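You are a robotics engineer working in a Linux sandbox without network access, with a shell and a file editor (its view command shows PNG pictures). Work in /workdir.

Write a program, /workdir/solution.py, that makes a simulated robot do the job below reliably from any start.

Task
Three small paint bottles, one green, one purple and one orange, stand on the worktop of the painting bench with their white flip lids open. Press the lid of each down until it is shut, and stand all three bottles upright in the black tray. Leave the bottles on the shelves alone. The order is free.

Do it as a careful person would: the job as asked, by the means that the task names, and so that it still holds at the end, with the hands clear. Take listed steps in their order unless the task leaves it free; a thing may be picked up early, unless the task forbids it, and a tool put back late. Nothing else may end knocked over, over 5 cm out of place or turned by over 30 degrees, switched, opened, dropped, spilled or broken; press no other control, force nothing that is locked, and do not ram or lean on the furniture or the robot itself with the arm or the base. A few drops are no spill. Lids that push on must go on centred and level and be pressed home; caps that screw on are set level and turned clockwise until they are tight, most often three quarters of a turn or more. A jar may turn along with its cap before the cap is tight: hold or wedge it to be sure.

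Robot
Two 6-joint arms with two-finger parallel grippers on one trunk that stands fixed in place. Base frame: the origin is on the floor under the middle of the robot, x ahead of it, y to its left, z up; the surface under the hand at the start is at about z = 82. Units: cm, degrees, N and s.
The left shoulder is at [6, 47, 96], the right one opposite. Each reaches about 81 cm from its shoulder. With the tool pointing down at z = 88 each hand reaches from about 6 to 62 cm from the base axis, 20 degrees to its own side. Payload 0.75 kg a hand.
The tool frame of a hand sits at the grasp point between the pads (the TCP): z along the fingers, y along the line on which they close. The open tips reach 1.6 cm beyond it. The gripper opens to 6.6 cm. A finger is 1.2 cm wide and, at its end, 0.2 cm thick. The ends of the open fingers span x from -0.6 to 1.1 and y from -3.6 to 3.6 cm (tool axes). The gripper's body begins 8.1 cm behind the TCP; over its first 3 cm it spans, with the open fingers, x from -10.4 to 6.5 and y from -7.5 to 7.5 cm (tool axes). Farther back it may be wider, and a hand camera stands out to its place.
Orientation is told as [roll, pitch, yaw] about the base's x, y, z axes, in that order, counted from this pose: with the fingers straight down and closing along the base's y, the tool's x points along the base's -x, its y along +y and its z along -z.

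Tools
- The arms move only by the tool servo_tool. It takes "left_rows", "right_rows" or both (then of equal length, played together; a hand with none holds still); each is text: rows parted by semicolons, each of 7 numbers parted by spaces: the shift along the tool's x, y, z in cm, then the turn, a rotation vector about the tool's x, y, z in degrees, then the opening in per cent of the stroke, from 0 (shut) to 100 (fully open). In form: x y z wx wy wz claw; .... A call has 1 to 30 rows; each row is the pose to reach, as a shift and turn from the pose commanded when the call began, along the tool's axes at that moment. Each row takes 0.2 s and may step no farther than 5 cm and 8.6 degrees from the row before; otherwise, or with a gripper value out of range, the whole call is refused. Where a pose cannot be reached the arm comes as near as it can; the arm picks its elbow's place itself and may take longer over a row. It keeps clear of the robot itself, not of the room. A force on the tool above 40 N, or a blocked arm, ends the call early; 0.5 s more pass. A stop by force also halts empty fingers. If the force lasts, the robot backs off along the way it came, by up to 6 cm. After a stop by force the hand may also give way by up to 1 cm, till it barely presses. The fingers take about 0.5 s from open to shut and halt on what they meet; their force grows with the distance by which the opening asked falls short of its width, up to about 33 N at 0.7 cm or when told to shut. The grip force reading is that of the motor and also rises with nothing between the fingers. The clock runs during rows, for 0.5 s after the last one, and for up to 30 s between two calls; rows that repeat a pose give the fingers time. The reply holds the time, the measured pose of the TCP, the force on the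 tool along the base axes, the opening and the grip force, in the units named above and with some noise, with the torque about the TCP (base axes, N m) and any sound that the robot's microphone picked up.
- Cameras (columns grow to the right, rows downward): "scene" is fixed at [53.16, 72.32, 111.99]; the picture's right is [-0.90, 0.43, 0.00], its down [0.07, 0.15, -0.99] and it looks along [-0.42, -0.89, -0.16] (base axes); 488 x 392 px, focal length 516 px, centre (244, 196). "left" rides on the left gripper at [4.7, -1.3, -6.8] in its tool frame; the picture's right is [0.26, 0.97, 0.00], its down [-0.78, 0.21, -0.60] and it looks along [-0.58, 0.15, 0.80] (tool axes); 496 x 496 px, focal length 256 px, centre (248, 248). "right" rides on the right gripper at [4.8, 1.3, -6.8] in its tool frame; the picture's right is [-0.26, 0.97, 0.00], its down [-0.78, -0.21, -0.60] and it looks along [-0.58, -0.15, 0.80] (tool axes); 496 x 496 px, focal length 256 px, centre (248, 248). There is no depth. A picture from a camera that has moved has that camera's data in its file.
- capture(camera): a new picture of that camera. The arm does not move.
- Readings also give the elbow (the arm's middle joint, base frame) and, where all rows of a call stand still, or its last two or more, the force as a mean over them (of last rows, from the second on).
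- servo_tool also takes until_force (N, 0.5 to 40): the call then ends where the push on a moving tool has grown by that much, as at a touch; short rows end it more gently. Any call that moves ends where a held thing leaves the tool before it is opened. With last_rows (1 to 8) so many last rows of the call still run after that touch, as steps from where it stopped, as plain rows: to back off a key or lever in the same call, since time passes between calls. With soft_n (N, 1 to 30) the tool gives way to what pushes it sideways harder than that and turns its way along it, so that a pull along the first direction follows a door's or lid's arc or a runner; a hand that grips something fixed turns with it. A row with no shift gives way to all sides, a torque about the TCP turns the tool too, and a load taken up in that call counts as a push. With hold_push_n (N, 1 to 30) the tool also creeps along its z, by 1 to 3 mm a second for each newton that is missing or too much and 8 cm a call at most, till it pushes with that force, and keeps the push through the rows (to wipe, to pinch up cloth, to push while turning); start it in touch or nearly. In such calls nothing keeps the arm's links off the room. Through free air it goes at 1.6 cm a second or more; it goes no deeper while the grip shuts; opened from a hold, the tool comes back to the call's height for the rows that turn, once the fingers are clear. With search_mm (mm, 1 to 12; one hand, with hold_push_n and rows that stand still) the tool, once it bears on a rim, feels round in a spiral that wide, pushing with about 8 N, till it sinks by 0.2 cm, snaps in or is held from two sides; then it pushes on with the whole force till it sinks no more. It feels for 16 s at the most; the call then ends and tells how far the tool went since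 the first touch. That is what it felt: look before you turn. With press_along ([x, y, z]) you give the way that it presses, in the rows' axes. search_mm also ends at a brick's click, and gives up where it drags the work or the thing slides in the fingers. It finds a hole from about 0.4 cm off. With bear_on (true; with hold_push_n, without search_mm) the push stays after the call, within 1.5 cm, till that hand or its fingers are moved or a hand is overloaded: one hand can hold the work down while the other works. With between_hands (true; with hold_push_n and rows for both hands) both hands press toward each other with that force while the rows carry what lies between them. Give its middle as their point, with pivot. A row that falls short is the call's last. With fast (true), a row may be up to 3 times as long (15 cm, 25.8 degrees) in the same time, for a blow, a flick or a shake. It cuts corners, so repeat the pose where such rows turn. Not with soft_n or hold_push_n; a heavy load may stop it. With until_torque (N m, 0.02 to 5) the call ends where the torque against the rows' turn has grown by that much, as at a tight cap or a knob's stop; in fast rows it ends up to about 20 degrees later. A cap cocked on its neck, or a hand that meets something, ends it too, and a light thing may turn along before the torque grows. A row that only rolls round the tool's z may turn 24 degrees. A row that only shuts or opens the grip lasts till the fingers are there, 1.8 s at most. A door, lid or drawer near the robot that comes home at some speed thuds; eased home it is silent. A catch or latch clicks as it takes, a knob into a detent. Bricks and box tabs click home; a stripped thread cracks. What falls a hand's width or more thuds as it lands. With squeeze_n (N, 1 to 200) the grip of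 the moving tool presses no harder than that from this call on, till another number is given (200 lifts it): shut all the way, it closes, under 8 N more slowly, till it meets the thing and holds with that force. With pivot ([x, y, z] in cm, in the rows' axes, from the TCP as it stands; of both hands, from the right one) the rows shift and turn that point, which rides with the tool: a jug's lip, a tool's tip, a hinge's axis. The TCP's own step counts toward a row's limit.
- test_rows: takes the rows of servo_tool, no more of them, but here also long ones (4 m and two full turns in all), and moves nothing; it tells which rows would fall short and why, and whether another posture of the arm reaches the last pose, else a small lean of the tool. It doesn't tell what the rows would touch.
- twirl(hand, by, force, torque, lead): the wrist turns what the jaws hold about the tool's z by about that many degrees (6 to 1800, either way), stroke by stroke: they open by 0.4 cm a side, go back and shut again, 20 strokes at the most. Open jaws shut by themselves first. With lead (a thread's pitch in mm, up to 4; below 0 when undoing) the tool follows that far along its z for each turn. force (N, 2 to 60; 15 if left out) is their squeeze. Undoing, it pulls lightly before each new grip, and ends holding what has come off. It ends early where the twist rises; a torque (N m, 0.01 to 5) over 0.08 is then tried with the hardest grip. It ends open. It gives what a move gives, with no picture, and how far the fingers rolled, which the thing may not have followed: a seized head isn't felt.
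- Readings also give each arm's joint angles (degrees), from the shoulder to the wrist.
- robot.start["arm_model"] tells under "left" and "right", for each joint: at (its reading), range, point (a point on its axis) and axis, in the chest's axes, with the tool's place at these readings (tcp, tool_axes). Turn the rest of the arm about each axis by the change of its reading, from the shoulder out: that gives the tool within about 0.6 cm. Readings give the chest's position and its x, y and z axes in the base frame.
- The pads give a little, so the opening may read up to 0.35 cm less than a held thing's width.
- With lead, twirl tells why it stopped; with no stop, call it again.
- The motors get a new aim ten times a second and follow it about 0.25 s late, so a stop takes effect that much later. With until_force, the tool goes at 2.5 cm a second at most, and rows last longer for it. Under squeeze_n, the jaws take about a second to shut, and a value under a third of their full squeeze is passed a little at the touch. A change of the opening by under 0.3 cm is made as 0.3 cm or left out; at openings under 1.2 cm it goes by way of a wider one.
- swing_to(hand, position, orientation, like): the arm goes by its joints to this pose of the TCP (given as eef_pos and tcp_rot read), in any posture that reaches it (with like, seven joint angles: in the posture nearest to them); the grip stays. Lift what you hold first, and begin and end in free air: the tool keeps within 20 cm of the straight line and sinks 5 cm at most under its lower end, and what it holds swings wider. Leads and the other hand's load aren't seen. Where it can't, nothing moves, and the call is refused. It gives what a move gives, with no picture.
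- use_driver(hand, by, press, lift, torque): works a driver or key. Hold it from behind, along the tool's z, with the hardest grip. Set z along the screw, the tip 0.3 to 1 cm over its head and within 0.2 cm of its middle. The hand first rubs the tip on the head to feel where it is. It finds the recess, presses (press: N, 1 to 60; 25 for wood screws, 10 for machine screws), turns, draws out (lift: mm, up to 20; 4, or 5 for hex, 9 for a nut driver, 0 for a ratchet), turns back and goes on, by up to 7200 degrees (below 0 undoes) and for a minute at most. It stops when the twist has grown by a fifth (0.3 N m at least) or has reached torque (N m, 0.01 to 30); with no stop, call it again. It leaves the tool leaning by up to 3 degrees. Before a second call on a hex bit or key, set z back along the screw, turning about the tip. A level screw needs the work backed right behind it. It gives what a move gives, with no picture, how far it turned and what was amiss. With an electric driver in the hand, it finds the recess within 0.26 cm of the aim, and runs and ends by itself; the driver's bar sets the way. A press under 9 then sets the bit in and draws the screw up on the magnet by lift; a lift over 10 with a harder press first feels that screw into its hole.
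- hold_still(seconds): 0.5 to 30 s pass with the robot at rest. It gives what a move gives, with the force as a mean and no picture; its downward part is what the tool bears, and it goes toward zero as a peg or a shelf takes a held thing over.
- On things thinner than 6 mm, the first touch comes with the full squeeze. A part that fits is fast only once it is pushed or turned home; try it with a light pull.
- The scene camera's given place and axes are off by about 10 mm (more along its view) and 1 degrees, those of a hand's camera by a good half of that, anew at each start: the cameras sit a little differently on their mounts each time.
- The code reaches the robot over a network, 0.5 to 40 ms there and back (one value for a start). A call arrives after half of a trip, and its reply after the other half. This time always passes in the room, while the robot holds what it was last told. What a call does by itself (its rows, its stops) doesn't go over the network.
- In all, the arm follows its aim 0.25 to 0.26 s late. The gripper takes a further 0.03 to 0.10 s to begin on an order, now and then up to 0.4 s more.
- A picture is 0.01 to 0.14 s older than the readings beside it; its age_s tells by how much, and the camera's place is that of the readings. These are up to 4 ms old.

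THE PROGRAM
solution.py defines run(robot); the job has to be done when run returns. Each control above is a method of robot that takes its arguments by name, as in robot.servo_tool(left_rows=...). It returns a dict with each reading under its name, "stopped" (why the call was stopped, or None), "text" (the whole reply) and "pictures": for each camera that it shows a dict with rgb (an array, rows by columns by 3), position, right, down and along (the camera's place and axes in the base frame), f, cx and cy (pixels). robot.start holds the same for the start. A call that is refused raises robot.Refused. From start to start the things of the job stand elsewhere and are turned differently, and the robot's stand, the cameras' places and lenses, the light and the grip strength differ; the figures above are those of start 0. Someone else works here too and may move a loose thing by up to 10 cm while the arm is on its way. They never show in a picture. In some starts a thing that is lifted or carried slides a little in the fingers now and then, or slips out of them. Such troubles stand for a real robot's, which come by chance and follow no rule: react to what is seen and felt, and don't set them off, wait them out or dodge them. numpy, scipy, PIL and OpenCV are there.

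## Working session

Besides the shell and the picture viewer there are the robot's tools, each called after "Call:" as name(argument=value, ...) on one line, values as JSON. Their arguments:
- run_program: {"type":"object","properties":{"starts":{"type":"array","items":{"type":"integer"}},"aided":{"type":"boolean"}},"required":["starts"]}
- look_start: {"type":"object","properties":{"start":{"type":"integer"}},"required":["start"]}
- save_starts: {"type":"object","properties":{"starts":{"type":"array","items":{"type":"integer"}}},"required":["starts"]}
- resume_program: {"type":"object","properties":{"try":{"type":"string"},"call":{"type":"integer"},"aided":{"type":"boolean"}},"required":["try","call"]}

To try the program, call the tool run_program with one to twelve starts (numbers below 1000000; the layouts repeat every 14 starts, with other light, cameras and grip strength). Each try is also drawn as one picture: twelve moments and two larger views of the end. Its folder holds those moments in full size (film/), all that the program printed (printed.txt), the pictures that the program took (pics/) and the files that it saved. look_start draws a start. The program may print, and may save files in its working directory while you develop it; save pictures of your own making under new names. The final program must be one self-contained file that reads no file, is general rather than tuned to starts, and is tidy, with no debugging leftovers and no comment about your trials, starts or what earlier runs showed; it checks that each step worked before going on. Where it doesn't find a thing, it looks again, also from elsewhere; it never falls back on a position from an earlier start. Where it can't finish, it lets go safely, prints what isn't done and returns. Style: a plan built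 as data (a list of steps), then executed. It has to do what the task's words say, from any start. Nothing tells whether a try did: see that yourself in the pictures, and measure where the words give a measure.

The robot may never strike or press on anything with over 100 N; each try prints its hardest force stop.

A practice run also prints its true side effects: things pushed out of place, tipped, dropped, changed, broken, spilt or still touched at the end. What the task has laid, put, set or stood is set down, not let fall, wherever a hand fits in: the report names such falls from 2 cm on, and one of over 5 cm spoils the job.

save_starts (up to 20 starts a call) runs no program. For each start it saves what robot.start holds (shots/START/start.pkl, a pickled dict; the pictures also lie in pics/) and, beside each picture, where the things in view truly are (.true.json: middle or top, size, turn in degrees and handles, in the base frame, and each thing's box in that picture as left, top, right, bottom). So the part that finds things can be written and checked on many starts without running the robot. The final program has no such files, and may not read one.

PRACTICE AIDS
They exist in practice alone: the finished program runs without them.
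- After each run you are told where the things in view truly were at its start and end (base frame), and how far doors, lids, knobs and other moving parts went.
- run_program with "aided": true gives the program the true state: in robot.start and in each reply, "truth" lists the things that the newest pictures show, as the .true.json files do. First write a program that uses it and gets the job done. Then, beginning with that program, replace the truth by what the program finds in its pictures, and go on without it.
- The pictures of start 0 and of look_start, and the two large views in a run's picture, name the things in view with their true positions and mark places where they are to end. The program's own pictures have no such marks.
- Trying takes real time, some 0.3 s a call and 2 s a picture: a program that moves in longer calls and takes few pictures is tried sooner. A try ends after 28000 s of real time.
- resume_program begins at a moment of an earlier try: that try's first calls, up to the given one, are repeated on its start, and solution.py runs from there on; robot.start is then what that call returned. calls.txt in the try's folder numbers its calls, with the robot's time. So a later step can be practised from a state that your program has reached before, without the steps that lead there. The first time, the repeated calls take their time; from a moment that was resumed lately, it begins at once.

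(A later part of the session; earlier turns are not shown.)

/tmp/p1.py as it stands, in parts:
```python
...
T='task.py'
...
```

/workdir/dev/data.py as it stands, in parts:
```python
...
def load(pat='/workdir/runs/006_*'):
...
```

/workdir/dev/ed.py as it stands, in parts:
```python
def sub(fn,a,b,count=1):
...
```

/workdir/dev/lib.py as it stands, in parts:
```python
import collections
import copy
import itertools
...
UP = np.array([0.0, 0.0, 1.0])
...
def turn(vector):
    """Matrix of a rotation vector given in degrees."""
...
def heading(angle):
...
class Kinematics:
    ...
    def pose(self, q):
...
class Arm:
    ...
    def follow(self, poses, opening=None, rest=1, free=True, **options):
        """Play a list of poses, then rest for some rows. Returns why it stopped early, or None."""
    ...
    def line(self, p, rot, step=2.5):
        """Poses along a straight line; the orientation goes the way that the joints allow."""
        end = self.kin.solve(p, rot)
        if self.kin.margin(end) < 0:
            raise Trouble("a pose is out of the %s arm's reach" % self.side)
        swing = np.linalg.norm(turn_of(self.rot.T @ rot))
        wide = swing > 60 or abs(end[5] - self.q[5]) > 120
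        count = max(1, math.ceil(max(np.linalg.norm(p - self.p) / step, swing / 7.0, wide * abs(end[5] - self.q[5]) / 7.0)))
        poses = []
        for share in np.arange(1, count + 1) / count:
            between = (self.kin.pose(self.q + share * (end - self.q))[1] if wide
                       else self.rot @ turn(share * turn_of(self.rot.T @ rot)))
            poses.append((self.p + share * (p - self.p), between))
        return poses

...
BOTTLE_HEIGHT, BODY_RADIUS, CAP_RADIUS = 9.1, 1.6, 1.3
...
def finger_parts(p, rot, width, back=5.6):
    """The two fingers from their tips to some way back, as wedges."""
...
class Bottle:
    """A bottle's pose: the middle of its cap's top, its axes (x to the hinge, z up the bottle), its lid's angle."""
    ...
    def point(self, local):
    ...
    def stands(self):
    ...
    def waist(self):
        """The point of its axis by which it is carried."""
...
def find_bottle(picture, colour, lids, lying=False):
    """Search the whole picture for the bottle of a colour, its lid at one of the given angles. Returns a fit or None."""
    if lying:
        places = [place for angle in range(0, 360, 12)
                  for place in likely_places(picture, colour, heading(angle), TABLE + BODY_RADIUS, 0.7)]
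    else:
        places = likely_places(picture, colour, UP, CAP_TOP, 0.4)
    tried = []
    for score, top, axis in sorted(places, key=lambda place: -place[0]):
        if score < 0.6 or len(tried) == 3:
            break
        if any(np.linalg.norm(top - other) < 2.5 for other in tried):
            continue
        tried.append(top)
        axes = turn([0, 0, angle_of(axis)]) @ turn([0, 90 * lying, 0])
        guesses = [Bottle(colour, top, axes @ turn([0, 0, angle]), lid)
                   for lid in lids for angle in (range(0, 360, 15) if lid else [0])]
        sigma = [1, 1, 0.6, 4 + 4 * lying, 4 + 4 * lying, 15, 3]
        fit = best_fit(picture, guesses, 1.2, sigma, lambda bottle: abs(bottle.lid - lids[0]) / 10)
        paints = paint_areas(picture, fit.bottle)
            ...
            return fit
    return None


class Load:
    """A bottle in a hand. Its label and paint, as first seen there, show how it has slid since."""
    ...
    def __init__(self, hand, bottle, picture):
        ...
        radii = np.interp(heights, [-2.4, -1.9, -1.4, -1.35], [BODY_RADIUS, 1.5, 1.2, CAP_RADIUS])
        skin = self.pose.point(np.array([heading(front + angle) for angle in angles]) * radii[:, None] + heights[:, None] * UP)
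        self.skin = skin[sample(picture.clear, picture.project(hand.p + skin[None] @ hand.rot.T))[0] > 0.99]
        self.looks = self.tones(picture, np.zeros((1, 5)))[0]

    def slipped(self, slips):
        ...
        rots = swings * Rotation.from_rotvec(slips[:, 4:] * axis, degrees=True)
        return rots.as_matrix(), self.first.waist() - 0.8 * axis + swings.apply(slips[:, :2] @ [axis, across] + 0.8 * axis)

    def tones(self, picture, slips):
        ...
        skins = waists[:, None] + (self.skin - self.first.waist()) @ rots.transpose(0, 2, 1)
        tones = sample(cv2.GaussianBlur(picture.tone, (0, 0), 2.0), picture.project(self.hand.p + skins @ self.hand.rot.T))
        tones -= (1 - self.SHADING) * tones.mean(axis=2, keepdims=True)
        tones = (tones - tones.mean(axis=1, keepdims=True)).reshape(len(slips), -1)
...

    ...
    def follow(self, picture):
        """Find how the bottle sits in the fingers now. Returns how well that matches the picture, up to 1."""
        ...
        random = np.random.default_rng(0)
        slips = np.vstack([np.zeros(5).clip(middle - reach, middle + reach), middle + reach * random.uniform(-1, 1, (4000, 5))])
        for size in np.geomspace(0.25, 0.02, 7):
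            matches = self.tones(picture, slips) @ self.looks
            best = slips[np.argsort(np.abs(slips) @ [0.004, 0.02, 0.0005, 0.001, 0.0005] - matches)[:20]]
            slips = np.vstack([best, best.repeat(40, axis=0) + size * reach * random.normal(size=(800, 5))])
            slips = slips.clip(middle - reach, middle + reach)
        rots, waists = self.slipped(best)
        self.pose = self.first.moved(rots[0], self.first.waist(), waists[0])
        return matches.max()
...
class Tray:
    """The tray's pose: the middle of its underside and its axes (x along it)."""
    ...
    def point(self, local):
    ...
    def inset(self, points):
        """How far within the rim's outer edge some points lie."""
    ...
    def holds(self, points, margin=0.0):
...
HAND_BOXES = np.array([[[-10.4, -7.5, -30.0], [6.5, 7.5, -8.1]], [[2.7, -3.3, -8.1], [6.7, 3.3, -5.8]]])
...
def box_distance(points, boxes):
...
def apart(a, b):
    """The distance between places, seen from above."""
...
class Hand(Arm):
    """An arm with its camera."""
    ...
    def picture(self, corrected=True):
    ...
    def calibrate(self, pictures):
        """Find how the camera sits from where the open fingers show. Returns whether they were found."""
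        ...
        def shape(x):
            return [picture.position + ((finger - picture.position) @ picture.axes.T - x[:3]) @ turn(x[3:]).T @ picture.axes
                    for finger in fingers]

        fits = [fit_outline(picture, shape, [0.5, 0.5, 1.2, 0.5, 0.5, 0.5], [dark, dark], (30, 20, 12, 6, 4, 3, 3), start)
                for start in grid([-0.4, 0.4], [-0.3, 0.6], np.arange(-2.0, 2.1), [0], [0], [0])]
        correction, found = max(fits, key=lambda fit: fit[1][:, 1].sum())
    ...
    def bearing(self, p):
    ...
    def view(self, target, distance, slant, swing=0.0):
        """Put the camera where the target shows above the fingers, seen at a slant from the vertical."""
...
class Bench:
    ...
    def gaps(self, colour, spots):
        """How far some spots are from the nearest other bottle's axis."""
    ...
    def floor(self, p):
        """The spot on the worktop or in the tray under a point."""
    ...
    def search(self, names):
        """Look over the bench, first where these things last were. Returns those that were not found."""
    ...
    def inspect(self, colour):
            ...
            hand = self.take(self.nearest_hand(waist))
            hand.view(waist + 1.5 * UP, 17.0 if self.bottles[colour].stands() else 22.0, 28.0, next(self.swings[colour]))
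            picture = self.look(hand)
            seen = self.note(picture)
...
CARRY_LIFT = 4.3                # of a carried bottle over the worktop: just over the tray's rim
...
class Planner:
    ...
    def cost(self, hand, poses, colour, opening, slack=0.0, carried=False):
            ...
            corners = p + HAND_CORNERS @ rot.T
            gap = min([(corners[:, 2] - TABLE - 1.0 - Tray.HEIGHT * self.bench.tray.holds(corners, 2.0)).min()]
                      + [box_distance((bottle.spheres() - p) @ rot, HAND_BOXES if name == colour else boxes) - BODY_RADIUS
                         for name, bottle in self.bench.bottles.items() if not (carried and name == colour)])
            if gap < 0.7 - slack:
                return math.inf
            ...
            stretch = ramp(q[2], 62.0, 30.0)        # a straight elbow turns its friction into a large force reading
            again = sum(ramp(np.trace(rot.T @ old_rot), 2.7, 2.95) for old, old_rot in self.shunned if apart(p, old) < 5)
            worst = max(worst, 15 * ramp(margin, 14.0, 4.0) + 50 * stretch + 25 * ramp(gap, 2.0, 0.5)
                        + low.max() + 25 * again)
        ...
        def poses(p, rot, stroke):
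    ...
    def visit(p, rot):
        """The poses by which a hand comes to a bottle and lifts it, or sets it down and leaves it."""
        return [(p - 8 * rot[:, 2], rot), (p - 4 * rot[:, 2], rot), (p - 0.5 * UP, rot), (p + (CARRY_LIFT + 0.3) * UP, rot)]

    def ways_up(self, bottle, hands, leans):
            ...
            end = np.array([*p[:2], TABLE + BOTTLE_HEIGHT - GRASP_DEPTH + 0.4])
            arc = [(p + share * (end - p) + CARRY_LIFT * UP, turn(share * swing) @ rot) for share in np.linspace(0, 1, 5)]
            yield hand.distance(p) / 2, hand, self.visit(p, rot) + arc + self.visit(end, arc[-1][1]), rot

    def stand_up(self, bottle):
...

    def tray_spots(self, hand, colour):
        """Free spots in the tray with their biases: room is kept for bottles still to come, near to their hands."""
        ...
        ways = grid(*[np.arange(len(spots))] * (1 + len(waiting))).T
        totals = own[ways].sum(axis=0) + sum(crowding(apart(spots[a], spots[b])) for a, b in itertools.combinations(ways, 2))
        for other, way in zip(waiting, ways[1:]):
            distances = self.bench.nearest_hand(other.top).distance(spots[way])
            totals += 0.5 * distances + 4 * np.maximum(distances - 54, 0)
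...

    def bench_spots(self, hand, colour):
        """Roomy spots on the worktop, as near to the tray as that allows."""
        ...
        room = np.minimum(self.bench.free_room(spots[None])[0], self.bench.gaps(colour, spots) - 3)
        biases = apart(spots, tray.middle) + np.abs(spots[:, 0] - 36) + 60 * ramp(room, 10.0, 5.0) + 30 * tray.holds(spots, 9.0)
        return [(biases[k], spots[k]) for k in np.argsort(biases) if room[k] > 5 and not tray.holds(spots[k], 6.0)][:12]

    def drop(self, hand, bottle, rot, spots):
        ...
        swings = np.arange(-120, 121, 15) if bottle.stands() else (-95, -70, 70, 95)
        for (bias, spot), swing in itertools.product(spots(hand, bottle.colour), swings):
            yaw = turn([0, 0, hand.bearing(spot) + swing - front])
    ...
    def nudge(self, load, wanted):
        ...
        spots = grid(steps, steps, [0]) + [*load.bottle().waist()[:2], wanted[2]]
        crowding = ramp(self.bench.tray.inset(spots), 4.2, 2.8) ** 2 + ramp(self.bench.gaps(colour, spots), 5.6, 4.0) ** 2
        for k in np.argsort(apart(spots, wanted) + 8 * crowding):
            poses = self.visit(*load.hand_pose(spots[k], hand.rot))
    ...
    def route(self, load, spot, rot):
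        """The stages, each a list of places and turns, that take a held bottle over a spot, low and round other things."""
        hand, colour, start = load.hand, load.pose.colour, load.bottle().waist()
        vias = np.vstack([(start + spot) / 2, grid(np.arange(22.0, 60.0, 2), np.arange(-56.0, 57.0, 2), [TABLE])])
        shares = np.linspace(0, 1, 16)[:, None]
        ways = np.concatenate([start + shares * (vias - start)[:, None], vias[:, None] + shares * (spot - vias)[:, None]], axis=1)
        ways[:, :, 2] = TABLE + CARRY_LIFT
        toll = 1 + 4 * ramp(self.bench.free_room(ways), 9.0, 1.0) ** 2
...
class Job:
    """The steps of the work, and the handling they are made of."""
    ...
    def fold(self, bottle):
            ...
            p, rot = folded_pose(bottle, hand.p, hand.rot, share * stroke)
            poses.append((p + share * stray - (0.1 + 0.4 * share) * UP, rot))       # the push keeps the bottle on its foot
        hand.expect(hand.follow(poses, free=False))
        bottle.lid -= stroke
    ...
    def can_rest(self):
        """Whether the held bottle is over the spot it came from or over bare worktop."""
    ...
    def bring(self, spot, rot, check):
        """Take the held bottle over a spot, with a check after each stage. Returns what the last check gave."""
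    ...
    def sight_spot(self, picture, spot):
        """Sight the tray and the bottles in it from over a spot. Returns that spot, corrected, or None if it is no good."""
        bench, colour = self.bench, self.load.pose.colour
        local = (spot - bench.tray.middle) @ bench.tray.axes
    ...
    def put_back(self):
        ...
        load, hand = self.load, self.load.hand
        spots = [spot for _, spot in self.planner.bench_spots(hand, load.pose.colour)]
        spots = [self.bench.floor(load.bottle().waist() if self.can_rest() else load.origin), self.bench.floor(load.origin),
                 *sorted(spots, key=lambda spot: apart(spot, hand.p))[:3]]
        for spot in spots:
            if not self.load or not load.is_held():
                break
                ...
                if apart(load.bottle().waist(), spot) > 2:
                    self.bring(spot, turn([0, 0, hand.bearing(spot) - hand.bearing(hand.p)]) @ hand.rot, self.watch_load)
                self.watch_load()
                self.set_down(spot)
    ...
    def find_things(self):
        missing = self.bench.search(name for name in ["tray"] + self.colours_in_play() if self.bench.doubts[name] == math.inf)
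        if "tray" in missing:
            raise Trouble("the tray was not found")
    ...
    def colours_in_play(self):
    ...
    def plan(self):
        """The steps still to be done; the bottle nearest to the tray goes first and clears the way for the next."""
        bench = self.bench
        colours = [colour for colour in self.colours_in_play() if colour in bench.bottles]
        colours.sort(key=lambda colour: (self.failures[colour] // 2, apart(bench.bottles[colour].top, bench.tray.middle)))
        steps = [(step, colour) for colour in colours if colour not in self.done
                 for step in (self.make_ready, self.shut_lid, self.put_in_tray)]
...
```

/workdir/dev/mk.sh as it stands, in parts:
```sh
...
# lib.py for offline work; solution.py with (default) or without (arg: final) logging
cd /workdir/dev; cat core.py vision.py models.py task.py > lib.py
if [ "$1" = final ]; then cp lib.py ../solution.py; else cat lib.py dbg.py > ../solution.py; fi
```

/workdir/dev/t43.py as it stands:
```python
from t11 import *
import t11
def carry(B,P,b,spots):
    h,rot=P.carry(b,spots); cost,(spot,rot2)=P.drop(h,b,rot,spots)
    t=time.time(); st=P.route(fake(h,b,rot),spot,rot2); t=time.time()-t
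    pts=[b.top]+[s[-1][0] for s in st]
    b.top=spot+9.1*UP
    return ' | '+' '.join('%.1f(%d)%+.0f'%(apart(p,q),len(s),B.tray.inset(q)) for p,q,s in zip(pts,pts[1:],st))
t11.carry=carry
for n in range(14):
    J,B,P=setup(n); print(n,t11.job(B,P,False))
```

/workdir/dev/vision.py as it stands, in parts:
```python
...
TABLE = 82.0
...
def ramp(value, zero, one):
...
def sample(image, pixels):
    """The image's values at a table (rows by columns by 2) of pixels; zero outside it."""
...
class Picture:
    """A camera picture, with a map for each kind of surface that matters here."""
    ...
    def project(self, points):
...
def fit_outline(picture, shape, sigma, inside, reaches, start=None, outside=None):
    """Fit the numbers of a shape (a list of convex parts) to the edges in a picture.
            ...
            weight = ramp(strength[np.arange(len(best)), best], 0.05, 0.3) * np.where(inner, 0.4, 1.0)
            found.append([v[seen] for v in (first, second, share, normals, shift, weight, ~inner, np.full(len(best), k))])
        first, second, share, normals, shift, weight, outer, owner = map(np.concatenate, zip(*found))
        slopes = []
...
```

```bash
cd /workdir/dev; cp lib.py /tmp/lib_pre.py; python - <<'E'
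from ed import sub
sub('core.py','''import collections
''','''"""Shut the flip lids of the green, orange and purple paint bottles, and stand the bottles in the black tray.

The things are found with the hands' cameras. For each bottle, the plan (Job.plan) has three steps: make sure that it
stands, shut its lid, and carry it into the tray. A step that fails makes the hands safe, and the plan is made anew.
Lengths are in cm and angles in degrees, in the base frame.
"""

import collections
''')
sub('core.py','''        count = max(1, math.ceil(max(np.linalg.norm(p - self.p) / step, swing / 7.0, wide * abs(end[5] - self.q[5]) / 7.0)))
''','''        angle = max(swing, wide * abs(end[5] - self.q[5]))
        count = max(1, math.ceil(max(np.linalg.norm(p - self.p) / step, angle / 7.0)))
''')
sub('vision.py','''            found.append([v[seen] for v in (first, second, share, normals, shift, weight, ~inner, np.full(len(best), k))])
''','''            columns = first, second, share, normals, shift, weight, ~inner, np.full(len(best), k)
            found.append([column[seen] for column in columns])
''')
sub('models.py','''    """Search the whole picture for the bottle of a colour, its lid at one of the given angles. Returns a fit or None."""
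''','''    """Search the picture for the bottle of a colour, its lid at one of the given angles. Returns a fit or None."""
''')
sub('models.py','''        skin = self.pose.point(np.array([heading(front + angle) for angle in angles]) * radii[:, None] + heights[:, None] * UP)
''','''        outward = np.array([heading(front + angle) for angle in angles])
        skin = self.pose.point(outward * radii[:, None] + heights[:, None] * UP)
''')
sub('models.py','''        return rots.as_matrix(), self.first.waist() - 0.8 * axis + swings.apply(slips[:, :2] @ [axis, across] + 0.8 * axis)
''','''        shifts = swings.apply(slips[:, :2] @ [axis, across] + 0.8 * axis) - 0.8 * axis
        return rots.as_matrix(), self.first.waist() + shifts
''')
sub('models.py','''        tones = sample(cv2.GaussianBlur(picture.tone, (0, 0), 2.0), picture.project(self.hand.p + skins @ self.hand.rot.T))
''','''        pixels = picture.project(self.hand.p + skins @ self.hand.rot.T)
        tones = sample(cv2.GaussianBlur(picture.tone, (0, 0), 2.0), pixels)
''')
sub('models.py','''        slips = np.vstack([np.zeros(5).clip(middle - reach, middle + reach), middle + reach * random.uniform(-1, 1, (4000, 5))])
''','''        slips = np.vstack([np.zeros(5), middle + reach * random.uniform(-1, 1, (4000, 5))])
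''')
sub('models.py','''            matches = self.tones(picture, slips) @ self.looks
''','''            slips = slips.clip(middle - reach, middle + reach)
            matches = self.tones(picture, slips) @ self.looks
''')
sub('models.py','''(800, 5))])
            slips = slips.clip(middle - reach, middle + reach)
''','''(800, 5))])
''')
sub('task.py','''            return [picture.position + ((finger - picture.position) @ picture.axes.T - x[:3]) @ turn(x[3:]).T @ picture.axes
                    for finger in fingers]

        fits = [fit_outline(picture, shape, [0.5, 0.5, 1.2, 0.5, 0.5, 0.5], [dark, dark], (30, 20, 12, 6, 4, 3, 3), start)
''','''            seen = (np.array(fingers) - picture.position) @ picture.axes.T
            return list(picture.position + (seen - x[:3]) @ turn(x[3:]).T @ picture.axes)

        sigma = [0.5, 0.5, 1.2, 0.5, 0.5, 0.5]
        fits = [fit_outline(picture, shape, sigma, [dark, dark], (30, 20, 12, 6, 4, 3, 3), start)
''')
sub('task.py','''            hand.view(waist + 1.5 * UP, 17.0 if self.bottles[colour].stands() else 22.0, 28.0, next(self.swings[colour]))
''','''            distance = 17.0 if self.bottles[colour].stands() else 22.0
            hand.view(waist + 1.5 * UP, distance, 28.0, next(self.swings[colour]))
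''')
sub('task.py','''            gap = min([(corners[:, 2] - TABLE - 1.0 - Tray.HEIGHT * self.bench.tray.holds(corners, 2.0)).min()]
                      + [box_distance((bottle.spheres() - p) @ rot, HAND_BOXES if name == colour else boxes) - BODY_RADIUS
                         for name, bottle in self.bench.bottles.items() if not (carried and name == colour)])
''','''            gap = (corners[:, 2] - TABLE - 1.0 - Tray.HEIGHT * self.bench.tray.holds(corners, 2.0)).min()
            for name, bottle in self.bench.bottles.items():
                if not (carried and name == colour):
                    spheres = (bottle.spheres() - p) @ rot
                    gap = min(gap, box_distance(spheres, HAND_BOXES if name == colour else boxes) - BODY_RADIUS)
''')
sub('task.py','''            again = sum(ramp(np.trace(rot.T @ old_rot), 2.7, 2.95) for old, old_rot in self.shunned if apart(p, old) < 5)
''','''            again = sum(ramp(np.trace(rot.T @ bad), 2.7, 2.95) for place, bad in self.shunned if apart(p, place) < 5)
''')
sub('task.py','''        return [(p - 8 * rot[:, 2], rot), (p - 4 * rot[:, 2], rot), (p - 0.5 * UP, rot), (p + (CARRY_LIFT + 0.3) * UP, rot)]
''','''        return [(p + shift, rot) for shift in (-8 * rot[:, 2], -4 * rot[:, 2], -0.5 * UP, (CARRY_LIFT + 0.3) * UP)]
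''')
sub('task.py','''            arc = [(p + share * (end - p) + CARRY_LIFT * UP, turn(share * swing) @ rot) for share in np.linspace(0, 1, 5)]
''','''            arc = [(p + share * (end - p) + CARRY_LIFT * UP, turn(share * swing) @ rot)
                   for share in np.linspace(0, 1, 5)]
''')
sub('task.py','''        totals = own[ways].sum(axis=0) + sum(crowding(apart(spots[a], spots[b])) for a, b in itertools.combinations(ways, 2))
''','''        totals = own[ways].sum(axis=0)
        totals += sum(crowding(apart(spots[a], spots[b])) for a, b in itertools.combinations(ways, 2))
''')
sub('task.py','''        biases = apart(spots, tray.middle) + np.abs(spots[:, 0] - 36) + 60 * ramp(room, 10.0, 5.0) + 30 * tray.holds(spots, 9.0)
''','''        biases = apart(spots, tray.middle) + np.abs(spots[:, 0] - 36)
        biases += 60 * ramp(room, 10.0, 5.0) + 30 * tray.holds(spots, 9.0)
''')
sub('task.py','''        crowding = ramp(self.bench.tray.inset(spots), 4.2, 2.8) ** 2 + ramp(self.bench.gaps(colour, spots), 5.6, 4.0) ** 2
''','''        insets, gaps = self.bench.tray.inset(spots), self.bench.gaps(colour, spots)
        crowding = ramp(insets, 4.2, 2.8) ** 2 + ramp(gaps, 5.6, 4.0) ** 2
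''')
sub('task.py','''        """The stages, each a list of places and turns, that take a held bottle over a spot, low and round other things."""
''','''        """The stages (lists of places and turns) that take a held bottle over a spot, low and round other things."""
''')
sub('task.py','''        shares = np.linspace(0, 1, 16)[:, None]
        ways = np.concatenate([start + shares * (vias - start)[:, None], vias[:, None] + shares * (spot - vias)[:, None]], axis=1)
''','''        ways = np.concatenate([np.linspace(start, vias, 16, axis=1), np.linspace(vias, spot, 16, axis=1)], axis=1)
''')
sub('task.py','''            poses.append((p + share * stray - (0.1 + 0.4 * share) * UP, rot))       # the push keeps the bottle on its foot
''','''            push = (0.1 + 0.4 * share) * UP         # keeps the bottle on its foot
            poses.append((p + share * stray - push, rot))
''')
sub('task.py','''        """Sight the tray and the bottles in it from over a spot. Returns that spot, corrected, or None if it is no good."""
''','''        """Sight the tray and its bottles from over a spot. Returns that spot, corrected, or None if it is no good."""
''')
sub('task.py','''        spots = [spot for _, spot in self.planner.bench_spots(hand, load.pose.colour)]
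        spots = [self.bench.floor(load.bottle().waist() if self.can_rest() else load.origin), self.bench.floor(load.origin),
                 *sorted(spots, key=lambda spot: apart(spot, hand.p))[:3]]
        for spot in spots:
''','''        spots = [load.bottle().waist() if self.can_rest() else load.origin, load.origin]
        roomy = [spot for _, spot in self.planner.bench_spots(load.pose.colour)]
        for spot in map(self.bench.floor, spots + sorted(roomy, key=lambda spot: apart(spot, hand.p))[:3]):
''')
sub('task.py','''                    self.bring(spot, turn([0, 0, hand.bearing(spot) - hand.bearing(hand.p)]) @ hand.rot, self.watch_load)
''','''                    swing = turn([0, 0, hand.bearing(spot) - hand.bearing(hand.p)])
                    self.bring(spot, swing @ hand.rot, self.watch_load)
''')
sub('task.py','''        missing = self.bench.search(name for name in ["tray"] + self.colours_in_play() if self.bench.doubts[name] == math.inf)
''','''        names = ["tray"] + self.colours_in_play()
        missing = self.bench.search([name for name in names if self.bench.doubts[name] == math.inf])
''')
sub('task.py','''        bench = self.bench
        colours = [colour for colour in self.colours_in_play() if colour in bench.bottles]
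        colours.sort(key=lambda colour: (self.failures[colour] // 2, apart(bench.bottles[colour].top, bench.tray.middle)))
''','''        bottles, tray = self.bench.bottles, self.bench.tray
        colours = [colour for colour in self.colours_in_play() if colour in bottles]
        colours.sort(key=lambda colour: (self.failures[colour] // 2, apart(bottles[colour].top, tray.middle)))
''')
sub('task.py','def tray_spots(self, hand, colour)','def tray_spots(self, colour)')
sub('task.py','def bench_spots(self, hand, colour)','def bench_spots(self, colour)')
sub('task.py','spots(hand, bottle.colour)','spots(bottle.colour)')
E
python t43.py > /tmp/a.txt; ./mk.sh; python t43.py > /tmp/b.txt; cmp /tmp/a.txt /tmp/b.txt && echo same; awk 'length>120{print FILENAME":"FNR": "$0}' core.py vision.py models.py task.py; python - <<'E'
import sys,pickle,importlib.util
import numpy as np
import lib
spec=importlib.util.spec_from_file_location('pre','/tmp/lib_pre.py'); pre=importlib.util.module_from_spec(spec); spec.loader.exec_module(pre)
L=pickle.load(open('../runs/026_start1075/pics.pkl','rb'))
for M in (pre,lib):
    h=M.Hand.__new__(M.Hand); es=[e for e in L[:4] if e['side']=='left'][:2]; e=es[-1]; h.p,h.rot,h.width=e['p'],e['rot'],e['width']
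    print(h.calibrate([M.Picture(x['pic']) for x in es]),np.round(h.correction,3))
    ks=[i for i,e in enumerate(L) if any(f[0]=='load' for f in e['fits'])]; k=ks[0]; e=L[k-1]
    h.p,h.rot,h.width=e['p'],e['rot'],e['width']; h.camera=h.rot.T@(np.array(e['pic']['position'])-h.p)
    ld=M.Load(h,M.Bottle('purple',h.p+3.2*M.UP,np.eye(3),0),M.Picture(e['pic'],e['corr'],M.finger_parts(h.p,h.rot,h.width,7.5)))
    e=L[k]; h.p,h.rot,h.width=e['p'],e['rot'],e['width']
    print(ld.follow(M.Picture(e['pic'],e['corr'])),ld.bottle().top)
E
```

```text
same
True [ 0.007  0.529  0.659  0.247 -0.159  0.112]
0.9370098 [ 44.45254411 -18.94763479  91.75649038]
True [ 0.007  0.529  0.659  0.247 -0.159  0.112]
0.9370098 [ 44.45254411 -18.94763479  91.75649038]
```

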